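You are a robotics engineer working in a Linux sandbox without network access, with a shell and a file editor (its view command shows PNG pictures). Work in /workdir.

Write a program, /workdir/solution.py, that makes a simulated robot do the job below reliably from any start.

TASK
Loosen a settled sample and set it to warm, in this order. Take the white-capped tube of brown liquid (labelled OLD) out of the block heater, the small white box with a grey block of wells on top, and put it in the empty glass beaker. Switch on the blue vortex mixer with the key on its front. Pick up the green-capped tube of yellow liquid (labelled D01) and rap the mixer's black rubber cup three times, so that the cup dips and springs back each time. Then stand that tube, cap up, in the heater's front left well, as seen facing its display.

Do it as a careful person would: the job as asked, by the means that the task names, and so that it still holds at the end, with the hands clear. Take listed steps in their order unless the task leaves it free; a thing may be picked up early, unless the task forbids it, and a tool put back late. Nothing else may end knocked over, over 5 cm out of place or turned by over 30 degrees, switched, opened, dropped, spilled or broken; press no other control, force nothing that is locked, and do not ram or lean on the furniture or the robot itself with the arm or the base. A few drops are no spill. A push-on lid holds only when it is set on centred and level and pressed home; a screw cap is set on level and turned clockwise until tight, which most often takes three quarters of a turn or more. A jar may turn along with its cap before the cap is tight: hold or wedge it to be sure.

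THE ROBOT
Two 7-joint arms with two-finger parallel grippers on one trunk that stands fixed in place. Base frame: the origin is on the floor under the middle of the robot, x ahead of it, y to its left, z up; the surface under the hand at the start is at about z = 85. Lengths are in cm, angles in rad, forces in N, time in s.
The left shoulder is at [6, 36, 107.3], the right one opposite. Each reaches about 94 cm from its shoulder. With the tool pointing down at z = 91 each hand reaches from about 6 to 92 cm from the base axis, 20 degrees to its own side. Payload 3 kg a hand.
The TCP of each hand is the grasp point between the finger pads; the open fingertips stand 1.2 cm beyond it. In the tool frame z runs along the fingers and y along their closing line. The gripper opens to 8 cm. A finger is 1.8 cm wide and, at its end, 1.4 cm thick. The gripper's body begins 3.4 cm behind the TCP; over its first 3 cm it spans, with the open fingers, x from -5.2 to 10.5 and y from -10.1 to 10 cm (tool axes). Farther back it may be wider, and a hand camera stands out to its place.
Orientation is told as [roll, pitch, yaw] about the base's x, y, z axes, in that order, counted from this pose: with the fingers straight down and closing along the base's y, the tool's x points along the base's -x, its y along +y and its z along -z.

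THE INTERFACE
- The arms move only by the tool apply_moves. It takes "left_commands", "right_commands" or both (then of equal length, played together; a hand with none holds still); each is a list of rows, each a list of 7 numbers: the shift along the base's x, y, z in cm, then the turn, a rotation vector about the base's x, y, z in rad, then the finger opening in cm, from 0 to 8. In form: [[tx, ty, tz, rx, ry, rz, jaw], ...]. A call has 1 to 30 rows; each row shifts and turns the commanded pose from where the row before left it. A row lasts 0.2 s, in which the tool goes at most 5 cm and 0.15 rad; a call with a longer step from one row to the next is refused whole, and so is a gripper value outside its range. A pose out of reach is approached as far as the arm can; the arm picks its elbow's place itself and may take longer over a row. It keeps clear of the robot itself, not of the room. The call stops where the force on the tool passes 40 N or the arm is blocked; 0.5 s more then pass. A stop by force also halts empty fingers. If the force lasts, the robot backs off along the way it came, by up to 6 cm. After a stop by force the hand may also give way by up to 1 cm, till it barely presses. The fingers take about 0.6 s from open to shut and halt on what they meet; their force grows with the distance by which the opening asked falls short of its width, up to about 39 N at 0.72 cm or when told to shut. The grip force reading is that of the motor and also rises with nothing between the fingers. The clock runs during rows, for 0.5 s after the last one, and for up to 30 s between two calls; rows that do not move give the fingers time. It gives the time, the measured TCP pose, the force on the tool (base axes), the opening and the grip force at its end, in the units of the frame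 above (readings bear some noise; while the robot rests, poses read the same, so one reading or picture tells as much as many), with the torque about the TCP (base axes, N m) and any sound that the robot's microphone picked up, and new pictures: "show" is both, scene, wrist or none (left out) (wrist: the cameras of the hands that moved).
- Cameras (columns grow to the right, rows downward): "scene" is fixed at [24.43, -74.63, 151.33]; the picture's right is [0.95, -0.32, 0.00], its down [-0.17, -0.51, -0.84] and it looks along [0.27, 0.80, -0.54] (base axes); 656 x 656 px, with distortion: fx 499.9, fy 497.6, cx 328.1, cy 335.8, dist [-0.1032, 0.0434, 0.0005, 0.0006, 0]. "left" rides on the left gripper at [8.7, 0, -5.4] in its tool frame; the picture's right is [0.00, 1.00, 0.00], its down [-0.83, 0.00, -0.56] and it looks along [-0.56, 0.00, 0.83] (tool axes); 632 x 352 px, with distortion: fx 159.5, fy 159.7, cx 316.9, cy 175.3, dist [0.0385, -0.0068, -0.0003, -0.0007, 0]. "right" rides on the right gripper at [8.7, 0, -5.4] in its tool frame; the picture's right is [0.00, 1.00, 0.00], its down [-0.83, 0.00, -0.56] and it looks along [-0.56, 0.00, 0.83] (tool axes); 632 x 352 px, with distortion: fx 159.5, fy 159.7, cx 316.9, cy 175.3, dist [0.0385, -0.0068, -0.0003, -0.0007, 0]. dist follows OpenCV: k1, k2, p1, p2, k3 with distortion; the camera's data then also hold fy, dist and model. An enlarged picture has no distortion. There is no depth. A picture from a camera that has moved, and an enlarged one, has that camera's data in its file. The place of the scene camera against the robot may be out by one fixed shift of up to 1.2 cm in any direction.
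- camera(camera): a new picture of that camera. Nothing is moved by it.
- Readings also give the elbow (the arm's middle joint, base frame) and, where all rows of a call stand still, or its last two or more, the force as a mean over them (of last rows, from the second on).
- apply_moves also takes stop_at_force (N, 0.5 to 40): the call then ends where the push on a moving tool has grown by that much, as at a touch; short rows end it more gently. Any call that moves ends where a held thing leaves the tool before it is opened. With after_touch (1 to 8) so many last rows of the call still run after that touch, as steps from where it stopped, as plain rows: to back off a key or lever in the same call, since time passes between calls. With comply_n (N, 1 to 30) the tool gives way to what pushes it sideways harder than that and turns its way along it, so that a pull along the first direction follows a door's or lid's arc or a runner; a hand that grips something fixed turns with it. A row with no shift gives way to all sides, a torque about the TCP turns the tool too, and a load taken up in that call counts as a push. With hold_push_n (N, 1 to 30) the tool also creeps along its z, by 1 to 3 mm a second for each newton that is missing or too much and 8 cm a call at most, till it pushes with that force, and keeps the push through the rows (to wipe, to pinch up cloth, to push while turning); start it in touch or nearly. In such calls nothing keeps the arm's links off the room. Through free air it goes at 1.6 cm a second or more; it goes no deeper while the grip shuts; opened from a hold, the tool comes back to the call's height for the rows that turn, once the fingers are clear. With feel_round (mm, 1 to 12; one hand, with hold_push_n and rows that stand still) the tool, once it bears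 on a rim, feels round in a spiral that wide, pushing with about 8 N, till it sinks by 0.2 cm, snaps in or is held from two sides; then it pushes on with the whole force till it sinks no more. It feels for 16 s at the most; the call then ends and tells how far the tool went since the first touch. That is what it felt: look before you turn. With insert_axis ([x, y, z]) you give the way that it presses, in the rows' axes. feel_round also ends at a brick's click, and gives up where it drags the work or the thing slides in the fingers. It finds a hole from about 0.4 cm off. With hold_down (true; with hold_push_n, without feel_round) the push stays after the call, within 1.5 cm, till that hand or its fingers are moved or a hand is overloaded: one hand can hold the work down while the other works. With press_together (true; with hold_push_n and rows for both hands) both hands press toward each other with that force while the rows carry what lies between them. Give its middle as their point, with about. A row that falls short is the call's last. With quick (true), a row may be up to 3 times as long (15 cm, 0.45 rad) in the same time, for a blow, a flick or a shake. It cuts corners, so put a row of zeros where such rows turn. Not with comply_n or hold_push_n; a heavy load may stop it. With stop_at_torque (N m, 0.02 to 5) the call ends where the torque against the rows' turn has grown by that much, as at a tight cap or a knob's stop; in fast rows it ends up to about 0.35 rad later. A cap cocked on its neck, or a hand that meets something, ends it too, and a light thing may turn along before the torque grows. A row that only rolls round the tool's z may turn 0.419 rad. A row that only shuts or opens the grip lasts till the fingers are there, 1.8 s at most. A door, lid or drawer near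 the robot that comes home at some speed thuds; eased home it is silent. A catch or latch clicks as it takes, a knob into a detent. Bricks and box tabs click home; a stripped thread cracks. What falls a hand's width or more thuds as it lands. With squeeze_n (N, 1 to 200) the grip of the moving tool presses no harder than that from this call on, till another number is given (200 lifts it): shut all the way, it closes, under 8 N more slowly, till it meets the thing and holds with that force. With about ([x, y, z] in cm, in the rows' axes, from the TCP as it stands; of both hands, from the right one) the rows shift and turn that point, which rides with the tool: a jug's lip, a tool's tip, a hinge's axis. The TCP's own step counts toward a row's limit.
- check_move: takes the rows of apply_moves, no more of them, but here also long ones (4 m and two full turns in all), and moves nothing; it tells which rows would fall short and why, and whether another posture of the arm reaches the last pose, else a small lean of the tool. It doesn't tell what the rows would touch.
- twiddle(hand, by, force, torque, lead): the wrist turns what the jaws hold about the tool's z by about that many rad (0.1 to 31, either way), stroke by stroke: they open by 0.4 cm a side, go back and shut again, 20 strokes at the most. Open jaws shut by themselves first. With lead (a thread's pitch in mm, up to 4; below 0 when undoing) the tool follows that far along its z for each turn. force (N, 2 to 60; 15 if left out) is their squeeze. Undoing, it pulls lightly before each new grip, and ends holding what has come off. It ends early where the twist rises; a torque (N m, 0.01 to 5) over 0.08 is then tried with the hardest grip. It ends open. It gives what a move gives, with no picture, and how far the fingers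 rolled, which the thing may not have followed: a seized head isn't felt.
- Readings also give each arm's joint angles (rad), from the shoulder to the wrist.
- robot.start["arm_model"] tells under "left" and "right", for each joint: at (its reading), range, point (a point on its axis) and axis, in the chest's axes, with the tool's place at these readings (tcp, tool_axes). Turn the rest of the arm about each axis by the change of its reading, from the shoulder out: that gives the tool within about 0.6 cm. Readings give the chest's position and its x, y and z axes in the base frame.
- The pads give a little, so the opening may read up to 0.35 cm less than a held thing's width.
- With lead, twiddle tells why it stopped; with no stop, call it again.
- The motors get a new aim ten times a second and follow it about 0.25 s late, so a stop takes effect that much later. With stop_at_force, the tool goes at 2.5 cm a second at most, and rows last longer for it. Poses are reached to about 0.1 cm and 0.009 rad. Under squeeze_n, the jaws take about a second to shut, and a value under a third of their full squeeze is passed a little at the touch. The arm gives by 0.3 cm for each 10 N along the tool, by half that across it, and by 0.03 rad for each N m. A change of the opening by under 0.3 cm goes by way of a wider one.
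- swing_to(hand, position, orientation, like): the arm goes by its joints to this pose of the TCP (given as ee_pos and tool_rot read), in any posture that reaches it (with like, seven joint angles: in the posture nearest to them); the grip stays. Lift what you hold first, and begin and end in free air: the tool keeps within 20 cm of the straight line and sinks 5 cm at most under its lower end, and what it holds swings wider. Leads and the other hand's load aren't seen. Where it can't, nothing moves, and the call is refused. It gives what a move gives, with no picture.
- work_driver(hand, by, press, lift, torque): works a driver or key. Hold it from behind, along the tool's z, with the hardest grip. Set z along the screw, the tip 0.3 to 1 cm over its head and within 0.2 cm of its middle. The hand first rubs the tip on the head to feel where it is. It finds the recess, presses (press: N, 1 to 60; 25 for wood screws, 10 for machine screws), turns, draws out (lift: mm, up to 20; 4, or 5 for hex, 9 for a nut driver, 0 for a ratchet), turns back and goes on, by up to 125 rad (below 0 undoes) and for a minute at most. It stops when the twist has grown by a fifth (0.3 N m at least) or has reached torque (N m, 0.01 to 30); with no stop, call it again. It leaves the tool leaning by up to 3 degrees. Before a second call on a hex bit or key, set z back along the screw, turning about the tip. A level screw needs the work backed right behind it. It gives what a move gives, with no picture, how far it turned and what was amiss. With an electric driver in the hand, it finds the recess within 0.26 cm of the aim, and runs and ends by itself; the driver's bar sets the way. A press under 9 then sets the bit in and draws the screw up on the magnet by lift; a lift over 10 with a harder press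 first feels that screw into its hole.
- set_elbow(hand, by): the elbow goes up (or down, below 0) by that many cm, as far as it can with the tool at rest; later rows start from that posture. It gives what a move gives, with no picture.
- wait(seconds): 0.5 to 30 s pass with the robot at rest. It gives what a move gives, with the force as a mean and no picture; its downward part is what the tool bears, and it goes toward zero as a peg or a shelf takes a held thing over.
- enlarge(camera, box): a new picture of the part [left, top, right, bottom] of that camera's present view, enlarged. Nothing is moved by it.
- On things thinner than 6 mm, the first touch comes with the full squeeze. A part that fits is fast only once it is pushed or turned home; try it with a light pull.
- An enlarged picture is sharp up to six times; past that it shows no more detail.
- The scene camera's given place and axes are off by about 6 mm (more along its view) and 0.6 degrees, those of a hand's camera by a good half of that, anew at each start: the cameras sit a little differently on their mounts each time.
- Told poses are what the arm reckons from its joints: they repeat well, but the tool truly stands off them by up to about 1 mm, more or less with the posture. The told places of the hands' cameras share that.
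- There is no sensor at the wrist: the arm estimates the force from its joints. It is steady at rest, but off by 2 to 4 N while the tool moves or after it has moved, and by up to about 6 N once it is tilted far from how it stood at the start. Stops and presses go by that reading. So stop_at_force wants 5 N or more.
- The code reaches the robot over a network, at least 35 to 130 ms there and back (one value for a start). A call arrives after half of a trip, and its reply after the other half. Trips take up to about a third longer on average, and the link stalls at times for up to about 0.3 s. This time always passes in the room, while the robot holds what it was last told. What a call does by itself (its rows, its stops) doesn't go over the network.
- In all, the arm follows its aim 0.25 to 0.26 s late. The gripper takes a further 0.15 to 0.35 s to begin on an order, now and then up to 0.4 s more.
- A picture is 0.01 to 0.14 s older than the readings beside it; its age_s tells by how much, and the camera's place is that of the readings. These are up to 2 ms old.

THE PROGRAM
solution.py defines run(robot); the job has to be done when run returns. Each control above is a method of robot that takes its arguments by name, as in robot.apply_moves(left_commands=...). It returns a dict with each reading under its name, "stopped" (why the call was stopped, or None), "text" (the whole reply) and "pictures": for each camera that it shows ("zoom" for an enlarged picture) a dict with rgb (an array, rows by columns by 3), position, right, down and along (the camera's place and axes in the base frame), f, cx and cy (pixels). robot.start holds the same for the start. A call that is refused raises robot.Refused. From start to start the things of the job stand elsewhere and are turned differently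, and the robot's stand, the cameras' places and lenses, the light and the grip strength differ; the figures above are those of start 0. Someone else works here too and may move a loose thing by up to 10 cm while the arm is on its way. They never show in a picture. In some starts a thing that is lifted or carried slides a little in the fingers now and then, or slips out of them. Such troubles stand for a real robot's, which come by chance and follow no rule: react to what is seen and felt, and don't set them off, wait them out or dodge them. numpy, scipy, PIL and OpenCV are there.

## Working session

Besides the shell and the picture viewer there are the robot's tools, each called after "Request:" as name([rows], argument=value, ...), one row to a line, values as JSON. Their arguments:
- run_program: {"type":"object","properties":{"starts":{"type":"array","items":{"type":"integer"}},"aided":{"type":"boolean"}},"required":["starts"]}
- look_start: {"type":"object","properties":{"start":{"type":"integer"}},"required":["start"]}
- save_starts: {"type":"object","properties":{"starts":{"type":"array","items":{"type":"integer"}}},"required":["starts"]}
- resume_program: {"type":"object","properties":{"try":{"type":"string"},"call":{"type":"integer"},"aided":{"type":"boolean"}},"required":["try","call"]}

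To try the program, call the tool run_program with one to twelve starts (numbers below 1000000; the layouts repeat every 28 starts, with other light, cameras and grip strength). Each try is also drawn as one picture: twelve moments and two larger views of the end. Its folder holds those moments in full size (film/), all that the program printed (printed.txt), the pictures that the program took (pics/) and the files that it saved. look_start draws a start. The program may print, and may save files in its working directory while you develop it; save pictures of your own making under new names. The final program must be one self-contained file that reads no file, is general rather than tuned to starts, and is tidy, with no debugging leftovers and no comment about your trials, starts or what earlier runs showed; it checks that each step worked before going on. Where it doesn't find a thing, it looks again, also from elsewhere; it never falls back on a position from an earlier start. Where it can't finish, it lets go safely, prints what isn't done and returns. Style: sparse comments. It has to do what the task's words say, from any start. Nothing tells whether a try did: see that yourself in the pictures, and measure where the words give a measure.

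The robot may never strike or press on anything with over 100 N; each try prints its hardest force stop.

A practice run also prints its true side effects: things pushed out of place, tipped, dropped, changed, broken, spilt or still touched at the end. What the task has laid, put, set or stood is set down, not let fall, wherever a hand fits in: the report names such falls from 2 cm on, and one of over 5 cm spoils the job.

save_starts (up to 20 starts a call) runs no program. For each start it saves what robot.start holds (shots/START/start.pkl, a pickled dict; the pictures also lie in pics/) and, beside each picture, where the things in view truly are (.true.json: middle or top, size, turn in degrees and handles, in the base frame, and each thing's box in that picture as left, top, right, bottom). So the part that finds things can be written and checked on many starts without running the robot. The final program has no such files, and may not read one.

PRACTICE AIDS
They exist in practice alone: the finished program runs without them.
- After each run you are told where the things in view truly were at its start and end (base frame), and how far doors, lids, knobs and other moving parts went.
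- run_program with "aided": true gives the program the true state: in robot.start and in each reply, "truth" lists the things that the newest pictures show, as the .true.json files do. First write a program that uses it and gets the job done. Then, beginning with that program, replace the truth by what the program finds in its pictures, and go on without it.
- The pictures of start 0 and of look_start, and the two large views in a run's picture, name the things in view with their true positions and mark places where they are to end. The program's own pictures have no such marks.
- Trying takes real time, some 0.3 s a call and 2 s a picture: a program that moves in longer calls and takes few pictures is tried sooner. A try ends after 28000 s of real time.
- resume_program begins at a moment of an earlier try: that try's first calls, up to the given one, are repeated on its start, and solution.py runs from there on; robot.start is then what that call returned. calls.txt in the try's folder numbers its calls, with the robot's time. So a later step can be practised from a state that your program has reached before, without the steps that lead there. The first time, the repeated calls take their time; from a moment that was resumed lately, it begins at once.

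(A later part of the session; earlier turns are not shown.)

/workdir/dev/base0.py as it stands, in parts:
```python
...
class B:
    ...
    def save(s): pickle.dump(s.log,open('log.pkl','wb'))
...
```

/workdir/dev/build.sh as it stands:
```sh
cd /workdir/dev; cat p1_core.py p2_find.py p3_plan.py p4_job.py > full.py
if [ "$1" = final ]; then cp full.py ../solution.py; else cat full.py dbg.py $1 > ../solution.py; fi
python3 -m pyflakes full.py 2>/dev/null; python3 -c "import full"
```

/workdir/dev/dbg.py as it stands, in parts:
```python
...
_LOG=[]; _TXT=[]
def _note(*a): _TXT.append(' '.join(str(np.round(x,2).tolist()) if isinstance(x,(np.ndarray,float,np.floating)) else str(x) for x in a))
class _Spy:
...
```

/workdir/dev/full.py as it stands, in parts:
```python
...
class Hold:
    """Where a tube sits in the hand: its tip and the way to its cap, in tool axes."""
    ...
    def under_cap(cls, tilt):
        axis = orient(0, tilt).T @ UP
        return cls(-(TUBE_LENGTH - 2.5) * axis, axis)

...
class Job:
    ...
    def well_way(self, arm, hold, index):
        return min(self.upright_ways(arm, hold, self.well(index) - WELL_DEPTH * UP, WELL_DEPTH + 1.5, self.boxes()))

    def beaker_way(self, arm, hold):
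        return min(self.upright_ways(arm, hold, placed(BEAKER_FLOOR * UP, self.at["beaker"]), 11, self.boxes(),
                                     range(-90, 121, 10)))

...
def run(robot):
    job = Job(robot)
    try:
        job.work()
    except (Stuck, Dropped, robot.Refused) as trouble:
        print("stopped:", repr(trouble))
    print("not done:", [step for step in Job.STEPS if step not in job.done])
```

```bash
cd /workdir; cat dev/p4_job.py
```

```text
def cheapest(options, what):
    """The option (cost first) that costs least."""
    best = min(options, key=lambda option: option[0], default=(np.inf,))
    if not np.isfinite(best[0]):
        raise Stuck(f"no hand can {what}")
    return best


def watching(point, yaw, distance, steep, tilt):
    """The tool pose whose camera looks down on a point from that distance, steep degrees below level."""
    axes = orient(yaw, tilt)
    camera = point + distance * (np.sin(np.radians(steep)) * UP - np.cos(np.radians(steep)) * heading(yaw))
    return camera - axes @ CAMERA_PLACE, axes


class Job:
    STEPS = ("put the OLD tube in the beaker", "switch on the mixer", "rap the cup three times",
             "stand D01 in the front left well")
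    FINDERS = {
        "heater": (heater_guesses, fit_heater, (-3, 0, 9), 13),
        "mixer": (mixer_guesses, lambda view, guess: fit_mixer(view, guess, range(-45, 46, 9), 3.6), (0, 0, 6), 11),
        "tube": (cap_guesses, fit_cap, (0, 0, 11.5), 5),
        "beaker": (beaker_guesses, fit_beaker, (0, 0, RIM_HEIGHT), 8),
    }

    def __init__(self, robot):
        self.robot = robot
        self.arms = [Arm(robot, "right"), Arm(robot, "left")]
        self.at, self.others, self.done, self.raps = {}, [], [], 0
        self.old_well = None
        self.home = None

    def boxes(self):
        found = list(self.others)
        if "heater" in self.at:
            found += heater_boxes(self.at["heater"])
            if self.old_well is not None:
                found.append(box(self.at["heater"], WELLS[self.old_well, :2], (0, 0), 19.6, 1.2))
        if "mixer" in self.at:
            found += mixer_boxes(self.at["mixer"])
        if "tube" in self.at:
            found.append(box(self.at["tube"], (0, 0), (0, 0), 12.3, 1.3))
        if "beaker" in self.at:
            found.append(box(self.at["beaker"], (0, 0), (0, 0), *((12.3, 4.6) if self.done else (9.5, 3.8))))
        return found

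    def rest(self, arm):
        return np.array([32.0, 40.0 * arm.side, BENCH + 39]), orient(0, 0)

    def park(self, arm):
        goal = self.rest(arm)
        if np.linalg.norm(arm.pose[0] - goal[0]) > 3:
            if arm.pose[0][2] < BENCH + 27:
                arm.travel(shifted(arm.pose, [min(0, 62 - arm.pose[0][0]), 0, BENCH + 30 - arm.pose[0][2]]), self.boxes())
            arm.go((np.array([goal[0][0] + 5, arm.pose[0][1], goal[0][2]]), goal[1]), goal, step=4)

    def take_turn(self, arm):
        for other in self.arms:
            if other is not arm:
                self.park(other)

    def calibrate(self, arm, place):
        """Find where the camera sits on its mount, with the bench behind the shut pads."""
        arm.jaw = 0.0
        for yaw, tilt in ((0, -35), (-30 * arm.side, -25), (0, -45)):
            arm.go((place, orient(yaw, tilt)), step=4)
            arm.grip(0, squeeze_n=20)
            shift = mount_shift(arm.zoom(arm.pose[0], 2.8))
            if shift is not None:
                arm.shift = shift
                arm.jaw = 8.0
                return
        raise Stuck(f"the {arm.name} camera does not show its fingers")

    def spot(self, arm, view, names):
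        """Look closely at whatever in the view may be one of these things; tells which were found."""
        found = []
        for name in names:
            guesses, fit, middle, radius = self.FINDERS[name]
            for guess in guesses(view):
                pose = fit(arm.zoom(placed(middle, guess), radius), guess)
                if pose is not None:
                    self.at[name] = pose
                    found.append(name)
                    break
        return found

    def find(self, arm, name):
        """Find a thing anew, from where the hand is and then from elsewhere."""
        if self.spot(arm, arm.look(), [name]):
            return
        for x, y, tilt in ((42, -15, 15), (42, -35, 15), (42, 5, 15), (55, -25, 20), (55, 0, 20), (36, -15, -5)):
            pose = np.array([x, y + 8 * (arm.side + 1), BENCH + 36]), orient(0, tilt)
            arm.travel(pose, self.boxes())
            if self.spot(arm, arm.look(), [name]):
                return
        raise Stuck(f"the {name} is not to be found")

    def survey(self):
        right, left = self.arms
        views = []
        for arm, places in ((left, ((36, 20, -10),)), (right, ((40, -30, 0), (42, -5, 0)))):
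            arm.go((np.array([38.0, arm.pose[0][1], BENCH + 38]), orient(0, 0)), step=4)
            self.calibrate(arm, np.array([*places[0][:2], BENCH + 38.0]))
            views.append(View(arm.first, arm.shift))
            for x, y, yaw in places:
                arm.go((np.array([x, y, BENCH + 38.0]), orient(yaw, 20)), step=4)
                views.append(arm.look())
                if arm is right:
                    self.spot(arm, views[-1], [name for name in self.FINDERS if name not in self.at])
            if arm is left:
                self.park(arm)
        self.others = [[x, y, yaw, a, b, 2.0, top + 1.5] for x, y, yaw, a, b, top, _ in tall_things(views)]
        for name in self.FINDERS:
            if name not in self.at:
                self.find(right, name)
        modelled = mixer_boxes(self.at["mixer"]) + [box(self.at["tube"], (0, 0), (0, 0), 12.3, 1.3)]
        self.others = [b for b in self.others
                       if box_distances(np.array([[b[0], b[1], BENCH]]), modelled).min() > 1]

    def well(self, index):
        return placed(WELLS[index], self.at["heater"])

    def see_wells(self, arm):
        """Measure the heater's wells from close by; tells which show empty, or None."""
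        found = fit_wells(arm.zoom(placed(WELLS.mean(0), self.at["heater"]), 6), self.at["heater"])
        if found is None:
            return None
        self.at["heater"], empty = found
        return empty

    def upright_ways(self, arm, hold, tip, lift, boxes, turns=(-30, -20, -10, 0, 10, 20, 30)):
        """(cost, yaw) of each way to raise or lower an upright tube there."""
        ways = []
        for yaw in arm.outward(tip) + np.array(turns):
            pose = hold.pose(tip, yaw)
            ways.append((arm.strain([pose, shifted(pose, lift * UP)], boxes), yaw))
        return ways

    def well_way(self, arm, hold, index):
        return min(self.upright_ways(arm, hold, self.well(index) - WELL_DEPTH * UP, WELL_DEPTH + 1.5, self.boxes()))

    def beaker_way(self, arm, hold):
        return min(self.upright_ways(arm, hold, placed(BEAKER_FLOOR * UP, self.at["beaker"]), 11, self.boxes(),
                                     range(-90, 121, 10)))

    def rack_way(self, arm, hold):
        tube, self.at = self.at["tube"], {name: pose for name, pose in self.at.items() if name != "tube"}
        way = min(self.upright_ways(arm, hold, placed(RACK_FLOOR * UP, tube), 13.5, self.boxes(), range(-80, 81, 10)))
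        self.at["tube"] = tube
        return way

    def cup_way(self, arm, hold):
        floor, boxes, ways = placed(CUP_FLOOR * UP, self.at["mixer"]), self.boxes(), []
        for yaw, lean in itertools.product(arm.outward(floor) + np.arange(-30, 31, 10), range(0, 27, 2)):
            pose = hold.pose(floor, yaw, lean)
            rise = pose[1] @ hold.axis
            ways.append((arm.strain([shifted(pose, -0.7 * rise), shifted(pose, 3 * rise)], boxes) + lean / 5, yaw, lean))
        return min(ways)

    def grasp(self, arm, hold, tip, yaw, lift):
        """Take the upright tube whose tip is there and lift it; tells whether it came."""
        pose = hold.pose(tip, yaw)
        before = shifted(pose, -4.5 * pose[1][:, 2])
        arm.jaw = 4.0
        arm.go(before)
        arm.go(pose, step=1.5)
        if not 1.3 < arm.grip(0, squeeze_n=30) < 1.95:
            arm.grip(4)
            arm.go(before, shifted(before, 5 * UP), step=1.5)
            return False
        arm.hold, self.home = hold, (tip, yaw)
        arm.go(shifted(arm.pose, lift * UP), step=1.5)
        return True

    def lower(self, arm, pose):
        """Lower the held tube to a pose, or till it meets something; tells how far short it ended."""
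        idle = arm.push()[2]
        for _ in range(5):
            stopped = arm.move(pose, step=0.5, stop_at_force=10)
            short = arm.pose[0][2] - pose[0][2]
            if not stopped or short < 0.35:
                break
            arm.move(shifted(arm.pose, -0.2 * UP))
            if arm.push()[2] > idle + 6:
                break
        return arm.pose[0][2] - pose[0][2]

    def take_old(self):
        well = FRONT_LEFT
        options = []
        for arm, tilt in itertools.product(self.arms, range(25, 60, 5)):
            hold = Hold.under_cap(tilt)
            cost, yaw = self.well_way(arm, hold, well)
            options.append((cost + self.beaker_way(arm, hold)[0] + abs(tilt - 30) / 20, arm, hold, yaw))
        _, arm, hold, yaw = cheapest(options, "carry the OLD tube")
        self.take_turn(arm)
        for _ in range(3):
            self.old_well = well
            arm.jaw = 4.0
            arm.travel(shifted(hold.pose(self.well(well) + 2 * UP, yaw), -3 * heading(yaw)), self.boxes())
            empty = self.see_wells(arm)
            if empty is None:
                self.find(arm, "heater")
                continue
            self.old_well = None
            if self.grasp(arm, hold, self.well(well) - WELL_DEPTH * UP, yaw, WELL_DEPTH + 1.5):
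                return arm
        raise Stuck("the OLD tube could not be taken")

    def put_in_beaker(self, arm):
        for _ in range(8):
            _, yaw = cheapest([self.beaker_way(arm, arm.hold)], "reach into the beaker")
            known = self.at["beaker"]
            arm.travel(arm.hold.pose(placed((RIM_HEIGHT + 2) * UP, known), yaw), self.boxes())
            place = fit_beaker(arm.zoom(placed(RIM_HEIGHT * UP, known), 6), known)
            if place is None:
                self.find(arm, "beaker")
                continue
            self.at["beaker"] = place
            if np.linalg.norm(place - known) < 1:
                break
        else:
            raise Stuck("the beaker does not stay in view")
        bottom = arm.hold.pose(placed(BEAKER_FLOOR * UP, place), yaw)
        arm.go(shifted(bottom, (RIM_HEIGHT + 1.5) * UP))
        arm.go(shifted(bottom, 2.5 * UP), step=1.5)
        self.lower(arm, shifted(bottom, -0.1 * UP))
        # The fingertips are inside the rim: opened wider, they would wedge in the beaker.
        arm.hold = None
        arm.grip(2.5)
        arm.go(shifted(arm.pose, 2.2 * UP), step=0.8)
        arm.grip(4)
        arm.go(shifted(arm.pose, 9 * UP), step=2)
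        arm.zoom(placed(RIM_HEIGHT * UP, place), 6)

    def see_mixer(self, arm):
        """Measure the mixer from in front of it; tells whether its lamp is lit."""
        for distance, steep in ((22, 45), (26, 50), (22, 55)):
            mixer = self.at["mixer"]
            pose = watching(placed(MIXER_KEY.mean(0), mixer), mixer[2], distance, steep, 25)
            arm.travel(pose, self.boxes())
            view = arm.zoom(placed((-3, 0, 5.5), mixer), 8)
            pose = fit_mixer(view, mixer, (-4, 0, 4))
            if pose is not None:
                self.at["mixer"] = pose
                return lamp_lit(view, pose)
            self.find(arm, "mixer")
        raise Stuck("the mixer's key is not to be seen")

    def key_way(self, arm):
        """(cost, pose) for touching the key with the leading corner of the shut fingers."""
        mixer, boxes, ways = self.at["mixer"], self.boxes(), []
        inward, key = heading(mixer[2]), placed([-7.3, 0, 2.65], mixer)
        tips = corners([-0.93, 0.93], [-1.3, 1.3], [1.2])
        for yaw, tilt, roll, spin in itertools.product(range(-40, 41, 10), range(16, 41, 4), (-14, -7, 0, 7, 14), (0, 180)):
            axes = orient(mixer[2] + yaw, tilt, roll, spin)
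            ends = tips @ axes.T
            lead = ends @ inward
            share = np.exp((lead - lead.max()) / 0.4)
            touch = share @ ends / share.sum()
            pose = key - touch - (lead.max() - touch @ inward) * inward, axes
            cost = arm.strain([shifted(pose, 0.3 * inward), shifted(pose, -1.2 * inward)], boxes)
            ways.append((cost + (yaw / 30) ** 2 + (roll / 14) ** 2 + spin / 90, pose))
        return min(ways, key=lambda way: way[0])

    def switch_on(self):
        _, arm = cheapest([(self.key_way(arm)[0], arm) for arm in self.arms], "reach the mixer's key")
        self.take_turn(arm)
        arm.jaw, depth = 0.0, 0.33
        for _ in range(5):
            if self.see_mixer(arm):
                return
            _, pose = cheapest([self.key_way(arm)], "reach the mixer's key")
            inward = heading(self.at["mixer"][2])
            ready = shifted(pose, -1.2 * inward)
            arm.travel(ready, self.boxes())
            arm.zoom(arm.pose[0], 4)
            for _ in range(3):
                press = pose[0] + depth * inward - arm.pose[0]
                arm.play([np.r_[press / 3, 0, 0, 0]] * 3 + [np.zeros(6)] * 2 + [np.r_[-press, 0, 0, 0]])
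                if arm.heard("click") or depth > 0.7:
                    break
                depth += 0.15
        raise Stuck("the mixer's lamp does not light")

    def take_sample(self):
        options = []
        for arm, tilt in itertools.product(self.arms, range(25, 60, 5)):
            hold = Hold.under_cap(tilt)
            cost = sum(way[0] for way in (self.rack_way(arm, hold), self.cup_way(arm, hold),
                                          self.well_way(arm, hold, FRONT_LEFT)))
            options.append((cost + abs(tilt - 30) / 20, arm, hold))
        _, arm, hold = cheapest(options, "carry D01 to both the cup and the well")
        self.take_turn(arm)
        for _ in range(5):
            _, yaw = cheapest([self.rack_way(arm, hold)], "reach D01")
            known = self.at["tube"]
            arm.jaw = 4.0
            arm.travel(shifted(hold.pose(placed(8 * UP, known), yaw), -2.5 * heading(yaw)), self.boxes())
            place = fit_cap(arm.zoom(placed(11.5 * UP, known), 3.5), known)
            if place is None:
                self.find(arm, "tube")
                continue
            self.at["tube"] = place
            if np.linalg.norm(place - known) < 1.5 and self.grasp(arm, hold, placed(RACK_FLOOR * UP, place), yaw, 13.5):
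                del self.at["tube"]
                return arm
        raise Stuck("D01 could not be taken")

    def see_hold(self, arm):
        """Measure how the green-capped tube sits in the hand; tells how far its tip has moved, or None."""
        hold = arm.hold
        views = [arm.zoom(arm.pose[0] + arm.pose[1] @ (hold.tip + up * hold.axis), radius)
                 for up, radius in ((11.2, 2.2), (1.8, 4.5))]
        found = fit_held_tube(views, hold.tip, hold.axis)
        if found is None:
            return None
        arm.hold = Hold(*found)
        return np.linalg.norm(arm.hold.tip - hold.tip)

    def rap(self, arm):
        depth = CUP_TRAVEL + 0.3
        for _ in range(8):
            _, yaw, lean = cheapest([self.cup_way(arm, arm.hold)], "reach the cup")
            known = self.at["mixer"]
            pose = arm.hold.pose(placed(CUP_FLOOR * UP, known), yaw, lean)
            arm.travel(shifted(pose, 3 * pose[1] @ arm.hold.axis), self.boxes())
            moved = self.see_hold(arm)
            mixer = fit_cup(arm.zoom(placed(11 * UP, known), 3), known)
            if mixer is None:
                self.find(arm, "mixer")
                continue
            self.at["mixer"] = mixer
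            if moved is None or moved > 1:
                continue
            pose = arm.hold.pose(placed(CUP_FLOOR * UP, mixer), yaw, lean)
            rise = pose[1] @ arm.hold.axis
            arm.go(shifted(pose, 1.6 * rise))
            arm.zoom(placed(11 * UP, known), 3)
            stroke = np.r_[pose[0] - depth * rise - arm.pose[0], 0, 0, 0]
            while self.raps < 3:
                arm.play([stroke, np.zeros(6), np.zeros(6), -stroke])
                if not arm.heard("click"):
                    depth = min(depth + 0.12, CUP_TRAVEL + 0.7)
                    break
                self.raps += 1
            arm.go(shifted(pose, 3 * rise))
            if self.raps == 3:
                return
        raise Stuck("the cup does not dip")

    def stand_in_well(self, arm):
        for _ in range(6):
            _, yaw = cheapest([self.well_way(arm, arm.hold, FRONT_LEFT)], "reach the well")
            known = self.well(FRONT_LEFT)
            arm.travel(arm.hold.pose(known + 1.5 * UP, yaw), self.boxes())
            moved = self.see_hold(arm)
            empty = self.see_wells(arm)
            if empty is None:
                self.find(arm, "heater")
                continue
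            if moved is None or moved > 0.5:
                continue
            top = arm.hold.pose(self.well(FRONT_LEFT), yaw)
            arm.go(shifted(top, 0.6 * UP))
            arm.zoom(known, 3)
            arm.move(shifted(top, 0.5 * UP))
            if self.lower(arm, shifted(top, -(WELL_DEPTH + 0.1) * UP)) < 0.8:
                arm.hold = None
                arm.grip(4)
                arm.go(shifted(arm.pose, -5 * arm.pose[1][:, 2]), step=1.5)
                self.old_well = FRONT_LEFT
                arm.travel(shifted(top, 2 * UP - 3 * heading(yaw)), self.boxes())
                arm.zoom(known + 3 * UP, 6)
                return
            arm.go(shifted(arm.pose, (top[0][2] + 1.5 - arm.pose[0][2]) * UP), step=1)
        raise Stuck("D01 does not go into the well")

    def work(self):
        self.survey()
        self.put_in_beaker(self.take_old())
        self.done.append(self.STEPS[0])
        self.switch_on()
        self.done.append(self.STEPS[1])
        arm = self.take_sample()
        self.rap(arm)
        self.done.append(self.STEPS[2])
        self.stand_in_well(arm)
        self.done.append(self.STEPS[3])
        self.park(arm)


def run(robot):
    job = Job(robot)
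    try:
        job.work()
    except (Stuck, Dropped, robot.Refused) as trouble:
        print("stopped:", repr(trouble))
    print("not done:", [step for step in Job.STEPS if step not in job.done])
```

```bash
cd /workdir; sh dev/build.sh; wc solution.py
```

```text
 1082  5892 49650 solution.py
```

Request:
run_program(starts=[0], aided=true)

```text
start 0: the program ran to its end; ended at 16 s after 15 calls; force stops 0; side effects: none; picture: runs/008_start0/film.png
truly, at the start (base frame, cm): waste tube middle [78.0, -22.5, 98.5], turned -90.0 degrees; lab beaker middle [37.8, -17.6, 89.7], turned -85.0 degrees; vortex mixer key middle [70.9, -8.5, 87.6], slid to -0.0 (shut 0.0, open 0.2); test tube middle [46.1, 5.8, 91.2], turned -90.0 degrees; vortex cup middle [78.0, -8.5, 95.5], slid to -0.0 (shut 0.0, open 0.3); front left heater well top [78.0, -22.5, 92.6], turned -90.0 degrees; cell light button middle [60.8, 29.0, 114.0], slid to -0.0 (shut 0.0, open 0.2); tube cap middle [56.0, 16.2, 96.7], turned -140.0 degrees; tube cap middle [56.0, 10.0, 96.7], turned -118.0 degrees; tube cap middle [46.1, 5.8, 96.7], turned -90.0 degrees; tube cap middle [62.0, 14.1, 96.7], turned -136.0 degrees; tube cap middle [60.0, 5.8, 96.7], turned -43.0 degrees; empty tube middle [56.0, 16.2, 91.2], turned -140.0 degrees; empty tube middle [56.0, 10.0, 91.2], turned -118.0 degrees; balance tube middle [62.0, 14.1, 91.2], turned -136.0 degrees; empty tube middle [60.0, 5.8, 91.2], turned -43.0 degrees
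truly, at the end (base frame, cm): waste tube middle [78.0, -22.5, 98.5], turned -90.0 degrees; lab beaker middle [37.8, -17.6, 89.7], turned -85.0 degrees; vortex mixer key middle [70.9, -8.5, 87.6], slid to -0.0 (shut 0.0, open 0.2); test tube middle [46.1, 5.8, 91.2], turned -90.0 degrees; vortex cup middle [78.0, -8.5, 95.5], slid to -0.0 (shut 0.0, open 0.3); front left heater well top [78.0, -22.5, 92.6], turned -90.0 degrees; cell light button middle [60.8, 29.0, 114.0], slid to -0.0 (shut 0.0, open 0.2); bottle cap middle [53.0, -51.0, 97.6], turned -90.0 degrees; spray bottle trigger middle [48.3, -62.0, 107.5], turned to -0.0 degrees (shut 0.0, open 20.0); stirring rod middle [30.5, -20.0, 85.3], turned -84.0 degrees; waste bottle middle [53.0, -51.0, 91.7], turned -90.0 degrees; sponge middle [31.5, -49.5, 86.6]; tube cap middle [78.0, -22.5, 104.0], turned -90.0 degrees; tube cap middle [56.0, 16.2, 96.7], turned -140.0 degrees; heater key middle [66.9, -30.7, 88.8], slid to -0.0 (shut 0.0, open 0.2); centrifuge start key middle [62.8, -54.5, 94.0], slid to -0.0 (shut 0.0, open 0.2)
truly, parts that move: vortex mixer key slides from 0 (shut) to 2 (open) mm: -0 at the start, -0 to -0 on the way, -0 at the end; vortex cup slides from 0 (shut) to 3 (open) mm: -0 at the start, -0 to -0 on the way, -0 at the end; cell light button slides from 0 (shut) to 2 (open) mm: -0 at the start, -0 to -0 on the way, -0 at the end; spray bottle trigger turns from 0 (shut) to 20 (open) degrees: -0 at the start, -0 to -0 on the way, -0 at the end; heater key slides from 0 (shut) to 2 (open) mm: -0 at the start, -0 to -0 on the way, -0 at the end; centrifuge start key slides from 0 (shut) to 2 (open) mm: -0 at the start, -0 to -0 on the way, -0 at the end
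f isinstance(x,(np.ndarray,float,np.floating)) else str(x) for x in a))
                                            ~~~~~~~~^^^^^
    return _wrapfunc(a, 'round', decimals=decimals, out=out)
    return _wrapit(obj, method, *args, **kwds)
    result = getattr(arr, method)(*args, **kwds)
numpy._core._exceptions._UFuncOutputCastingError: Cannot cast ufunc 'multiply' output from dtype('float64') to dtype('bool') with casting rule 'same_kind'
```

```bash
cd /workdir; sed -i 's/np.round(x,2).tolist()/np.round(np.asarray(x,float),2).tolist()/' dev/dbg.py; sh dev/build.sh
```

```text
(no output)
```

Request:
run_program(starts=[0], aided=true)

```text
start 0: the program ran to its end; ended at 19 s after 20 calls; force stops 0; side effects: none; picture: runs/009_start0/film.png
truly, at the start (base frame, cm): waste tube middle [78.0, -22.5, 98.5], turned -90.0 degrees; lab beaker middle [37.8, -17.6, 89.7], turned -85.0 degrees; vortex mixer key middle [70.9, -8.5, 87.6], slid to -0.0 (shut 0.0, open 0.2); test tube middle [46.1, 5.8, 91.2], turned -90.0 degrees; vortex cup middle [78.0, -8.5, 95.5], slid to -0.0 (shut 0.0, open 0.3); front left heater well top [78.0, -22.5, 92.6], turned -90.0 degrees; cell light button middle [60.8, 29.0, 114.0], slid to -0.0 (shut 0.0, open 0.2); tube cap middle [56.0, 16.2, 96.7], turned -140.0 degrees; tube cap middle [56.0, 10.0, 96.7], turned -118.0 degrees; tube cap middle [46.1, 5.8, 96.7], turned -90.0 degrees; tube cap middle [62.0, 14.1, 96.7], turned -136.0 degrees; tube cap middle [60.0, 5.8, 96.7], turned -43.0 degrees; empty tube middle [56.0, 16.2, 91.2], turned -140.0 degrees; empty tube middle [56.0, 10.0, 91.2], turned -118.0 degrees; balance tube middle [62.0, 14.1, 91.2], turned -136.0 degrees; empty tube middle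 [60.0, 5.8, 91.2], turned -43.0 degrees
truly, at the end (base frame, cm): waste tube middle [78.0, -22.5, 98.5], turned -90.0 degrees; lab beaker middle [37.8, -17.6, 89.7], turned -85.0 degrees; vortex mixer key middle [70.9, -8.5, 87.6], slid to -0.0 (shut 0.0, open 0.2); test tube middle [46.1, 5.8, 91.2], turned -90.0 degrees; vortex cup middle [78.0, -8.5, 95.5], slid to -0.0 (shut 0.0, open 0.3); front left heater well top [78.0, -22.5, 92.6], turned -90.0 degrees; tube cap middle [46.1, 5.8, 96.7], turned -90.0 degrees; cell light button middle [60.8, 29.0, 114.0], slid to -0.0 (shut 0.0, open 0.2); tube cap middle [56.0, 10.0, 96.7], turned -118.0 degrees; tube cap middle [60.0, 5.8, 96.7], turned -43.0 degrees; tube cap middle [56.0, 16.2, 96.7], turned -140.0 degrees; empty tube middle [56.0, 10.0, 91.2], turned -118.0 degrees; tube cap middle [62.0, 14.1, 96.7], turned -136.0 degrees; empty tube middle [60.0, 5.8, 91.2], turned -43.0 degrees; empty tube middle [56.0, 16.2, 91.2], turned -140.0 degrees; test-tube rack middle [57.0, 11.0, 88.5], turned -90.0 degrees
truly, parts that move: vortex mixer key slides from 0 (shut) to 2 (open) mm: -0 at the start, -0 to -0 on the way, -0 at the end; vortex cup slides from 0 (shut) to 3 (open) mm: -0 at the start, -0 to -0 on the way, -0 at the end; cell light button slides from 0 (shut) to 2 (open) mm: -0 at the start, -0 to -0 on the way, -0 at the end; spray bottle trigger turns from 0 (shut) to 20 (open) degrees: -0 at the start, -0 to -0 on the way, -0 at the end; heater key slides from 0 (shut) to 2 (open) mm: -0 at the start, -0 to -0 on the way, -0 at the end; centrifuge start key slides from 0 (shut) to 2 (open) mm: -0 at the start, -0 to -0 on the way, -0 at the end
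stopped: Stuck('no hand can carry the OLD tube')
not done: ['put the OLD tube in the beaker', 'switch on the mixer', 'rap the cup three times', 'stand D01 in the front left well']
```

```bash
cd /workdir; cut -c1-260 runs/009_start0/log.txt; ls runs/009_start0/pics
```

```text
1 1.4 l ['go', 'survey'] 4 [37.94, 16.27, 123.03] F [1.2, -1.4, -2.4] o 7.99 0.2   []
2 3.3 l ['go', 'calibrate'] 5 [35.99, 19.96, 122.97] F [0.6, -0.7, -0.2] o 0.0 27.2   []
3 4.1 l ['grip', 'calibrate', 'survey'] 1 [36.0, 19.97, 122.96] F [1.1, -0.6, -0.4] o 0.0 27.0   []
4 enlarge ['zoom', 'calibrate', 'survey']
    fit_outlines -> [-0.07, 0.22, 0.09] [0.85]
    mount_shift -> [-0.22, 0.07, 0.09]
5 6.6 l ['go', 'survey'] 9 [35.89, 19.96, 122.93] F [0.3, -0.8, -0.2] o 7.99 0.1   []
6 camera ['look', 'survey', 'work']
7 9.6 l ['go', 'park'] 12 [31.97, 39.94, 124.02] F [-0.3, -1.2, -0.8] o 7.99 0.1   []
8 10.8 r ['go', 'survey'] 3 [37.98, -29.41, 122.96] F [0.1, 1.5, -1.7] o 7.99 0.0   []
9 12.4 r ['go', 'calibrate'] 5 [39.94, -30.05, 123.05] F [-0.4, 3.0, -0.5] o 0.0 28.2   []
10 13.1 r ['grip', 'calibrate', 'survey'] 1 [40.02, -30.04, 123.04] F [0.2, 2.7, -2.2] o 0.0 28.5   []
11 enlarge ['zoom', 'calibrate', 'survey']
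    fit_outlines -> [-0.11, -0.0, -0.21] [0.83]
    mount_shift -> [0.0, 0.11, -0.21]
12 15.4 r ['go', 'survey'] 8 [39.93, -30.0, 123.06] F [0.3, -0.9, -0.4] o 7.99 0.0   []
13 camera ['look', 'survey', 'work']
14 enlarge ['zoom', 'spot', 'survey']
    fit_outlines -> [79.86, -60.87, 4.78] [0.0, 0.0, 0.19, 0.23, 0.4, 0.42]
    fit_wells -> None
15 enlarge ['zoom', 'spot', 'survey']
    fit_outlines -> [77.01, -25.91, 0.74] [0.46, 1.0, 1.0, 0.67, 1.0, 0.44]
    fit_wells -> [77.01, -25.91, 0.74] [0.0, 1.0, 1.0, 0.0, 1.0, 0.0]
16 enlarge ['zoom', 'spot', 'survey']
    fit_outlines -> [77.91, -8.4, -0.42] [0.21, 0.65, 0.48, 0.75]
    fit_mixer -> [77.91, -8.4, -0.42]
17 enlarge ['zoom', 'spot', 'survey']
    fit_outlines -> [45.91, 5.99] [1.0]
18 enlarge ['zoom', 'spot', 'survey']
19 18.7 r ['go', 'survey'] 7 [41.98, -5.09, 123.08] F [-0.2, -1.3, -1.2] o 7.99 0.2   []
20 camera ['look', 'survey', 'work']
others [[53.22, -64.12, 23.96, 1.68, 7.82, 2.0, 110.5], [62.25, -53.75, 45.0, 1.06, 3.54, 2.0, 98.5], [54.8, 9.9, 71.57, 1.74, 2.06, 2.0, 102.5], [56.5, 16.0, 90.0, 1.0, 1.5, 2.0, 100.5], [59.5, 5.5, 90.0, 1.5, 1.5, 2.0, 100.5], [53.3, -51.6, 26.57, 2.68, 6.93
at {'heater': array([ 77.01475883, -25.91115116,   0.73525703]), 'mixer': array([77.910265  , -8.40029357, -0.41529283]), 'tube': array([45.91457037,  5.99115751,  0.        ]), 'beaker': array([ 37.64, -17.76,   0.  ])}
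000_left.json
000_left.png
000_right.json
000_right.png
000_scene.json
000_scene.png
004_zoom.json
004_zoom.png
007_left.json
007_left.png
013_zoom.json
013_zoom.png
015_right.json
015_right.png
016_zoom.json
016_zoom.png
017_zoom.json
017_zoom.png
018_zoom.json
018_zoom.png
019_zoom.json
019_zoom.png
020_zoom.json
020_zoom.png
023_right.json
023_right.png
```

```bash
cd /workdir; cat > dev/off.py <<'E'
import sys,pickle,numpy as np
sys.path.insert(0,'/workdir/dev')
from full import *
np.set_printoptions(precision=2,suppress=True,linewidth=160)
class R:
    def __init__(s,n): s.start=pickle.load(open(f'/workdir/shots/{n%28}/start.pkl','rb'))
def load(run):
    n=int(run.split('start')[1]); L=pickle.load(open(f'/workdir/runs/{run}/log.pkl','rb'))
    j=Job(R(n)); j.at=L['at']; j.others=L['others']; return j,L
E
cat > dev/t.py <<'E'
from off import *
j,L=load('009_start0')
print(np.array(j.others))
for arm in j.arms:
  for tilt in range(25,60,5):
    h=Hold.under_cap(tilt); print(arm.name,tilt,j.well_way(arm,h,0),j.beaker_way(arm,h))
E
cd dev; python3 t.py; cat ../runs/009_start0/calls.txt | cut -c1-150
```

```text
[[ 53.22 -64.12  23.96   1.68   7.82   2.   110.5 ]
 [ 62.25 -53.75  45.     1.06   3.54   2.    98.5 ]
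 [ 54.8    9.9   71.57   1.74   2.06   2.   102.5 ]
 [ 56.5   16.    90.     1.     1.5    2.   100.5 ]
 [ 59.5    5.5   90.     1.5    1.5    2.   100.5 ]
 [ 53.3  -51.6   26.57   2.68   6.93   2.   102.5 ]
 [ 63.1  -48.2   26.57   3.58  12.75   2.   104.5 ]
 [ 78.2  -55.6   36.87  13.2   28.8    2.   111.5 ]
 [ 55.75   9.75  45.     1.06   0.71   2.    99.5 ]
 [ 56.    16.5    0.     1.     0.5    2.    99.5 ]
 [ 59.75   5.75  45.     1.06   0.71   2.    99.5 ]]
right 25 (inf, np.float64(-19.291795501097162)) (np.float64(0.0), np.float64(29.968577822661068))
right 30 (inf, np.float64(-19.291795501097162)) (np.float64(0.01211438345926805), np.float64(29.968577822661068))
right 35 (inf, np.float64(-19.291795501097162)) (np.float64(0.1285180665314437), np.float64(29.968577822661068))
right 40 (inf, np.float64(-19.291795501097162)) (np.float64(0.4095544991445614), np.float64(29.968577822661068))
right 45 (inf, np.float64(-19.291795501097162)) (np.float64(0.906940161286215), np.float64(29.968577822661068))
right 50 (inf, np.float64(-19.291795501097162)) (np.float64(1.648953718814627), np.float64(29.968577822661068))
right 55 (inf, np.float64(-19.291795501097162)) (np.float64(2.612854172009396), np.float64(29.968577822661068))
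left 25 (inf, np.float64(-69.04830326278704)) (np.float64(0.0), np.float64(-59.5088402245081))
left 30 (inf, np.float64(-69.04830326278704)) (np.float64(0.01211438345926805), np.float64(-59.5088402245081))
left 35 (inf, np.float64(-69.04830326278704)) (np.float64(0.1285180665314437), np.float64(-59.5088402245081))
left 40 (inf, np.float64(-69.04830326278704)) (np.float64(0.4095544991445614), np.float64(-59.5088402245081))
left 45 (inf, np.float64(-69.04830326278704)) (np.float64(0.906940161286215), np.float64(-59.5088402245081))
left 50 (inf, np.float64(-69.04830326278704)) (np.float64(1.648953718814627), np.float64(-59.5088402245081))
left 55 (inf, np.float64(-69.04830326278704)) (np.float64(2.612854172009396), np.float64(-59.5088402245081))
1 1.4 s apply_moves
2 3.3 s apply_moves
3 4.1 s apply_moves
4 4.2 s enlarge
5 6.6 s apply_moves
6 6.6 s camera
7 9.6 s apply_moves
8 10.8 s apply_moves
9 12.4 s apply_moves
10 13.1 s apply_moves
11 13.2 s enlarge
12 15.4 s apply_moves
13 15.5 s camera
14 15.6 s enlarge
15 15.9 s enlarge
16 16.2 s enlarge
17 16.4 s enlarge
18 16.7 s enlarge
19 18.7 s apply_moves
20 18.8 s camera
```

```bash
cd /workdir; cat dev/mont.py; cat > dev/flip.py <<'E'
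import sys,numpy as np
from PIL import Image
out,cols,scale=sys.argv[1],int(sys.argv[2]),float(sys.argv[3])
ims=[Image.open(f).convert('RGB') for f in sys.argv[4:]]
ims=[i if 'scene' in f or 'film' in f else i.rotate(180) for i,f in zip(ims,sys.argv[4:])]
ims=[i.resize((int(i.width*scale),int(i.height*scale))) for i in ims]
w=max(i.width for i in ims);h=max(i.height for i in ims)
M=Image.new('RGB',(w*cols,h*((len(ims)+cols-1)//cols)))
for k,i in enumerate(ims): M.paste(i,(k%cols*w,k//cols*h))
M.save(out)
E
P=runs/009_start0/pics; python3 dev/flip.py dev/m.png 2 1.2 $P/000_left.png $P/000_right.png $P/007_left.png $P/015_right.png $P/023_right.png
```

```text
import cv2,sys,numpy as np
def mont(files,out,cols,scale=1.0,labels=None):
    ims=[cv2.imread(f) if isinstance(f,str) else f for f in files]
    ims=[cv2.resize(i,None,fx=scale,fy=scale,interpolation=cv2.INTER_AREA if scale<1 else cv2.INTER_CUBIC) for i in ims]
    h=max(i.shape[0] for i in ims);w=max(i.shape[1] for i in ims)
    rows=(len(ims)+cols-1)//cols
    M=np.zeros((rows*h,cols*w,3),np.uint8)
    for k,i in enumerate(ims):
        i=i.copy()
        if labels: cv2.putText(i,str(labels[k]),(4,18),0,0.6,(0,255,255),2)
        M[k//cols*h:k//cols*h+i.shape[0],k%cols*w:k%cols*w+i.shape[1]]=i
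    cv2.imwrite(out,M)
if __name__=='__main__':
    mont(sys.argv[4:],sys.argv[1],int(sys.argv[2]),float(sys.argv[3]),[f.split('/')[-1][:-4] for f in sys.argv[4:]])
```

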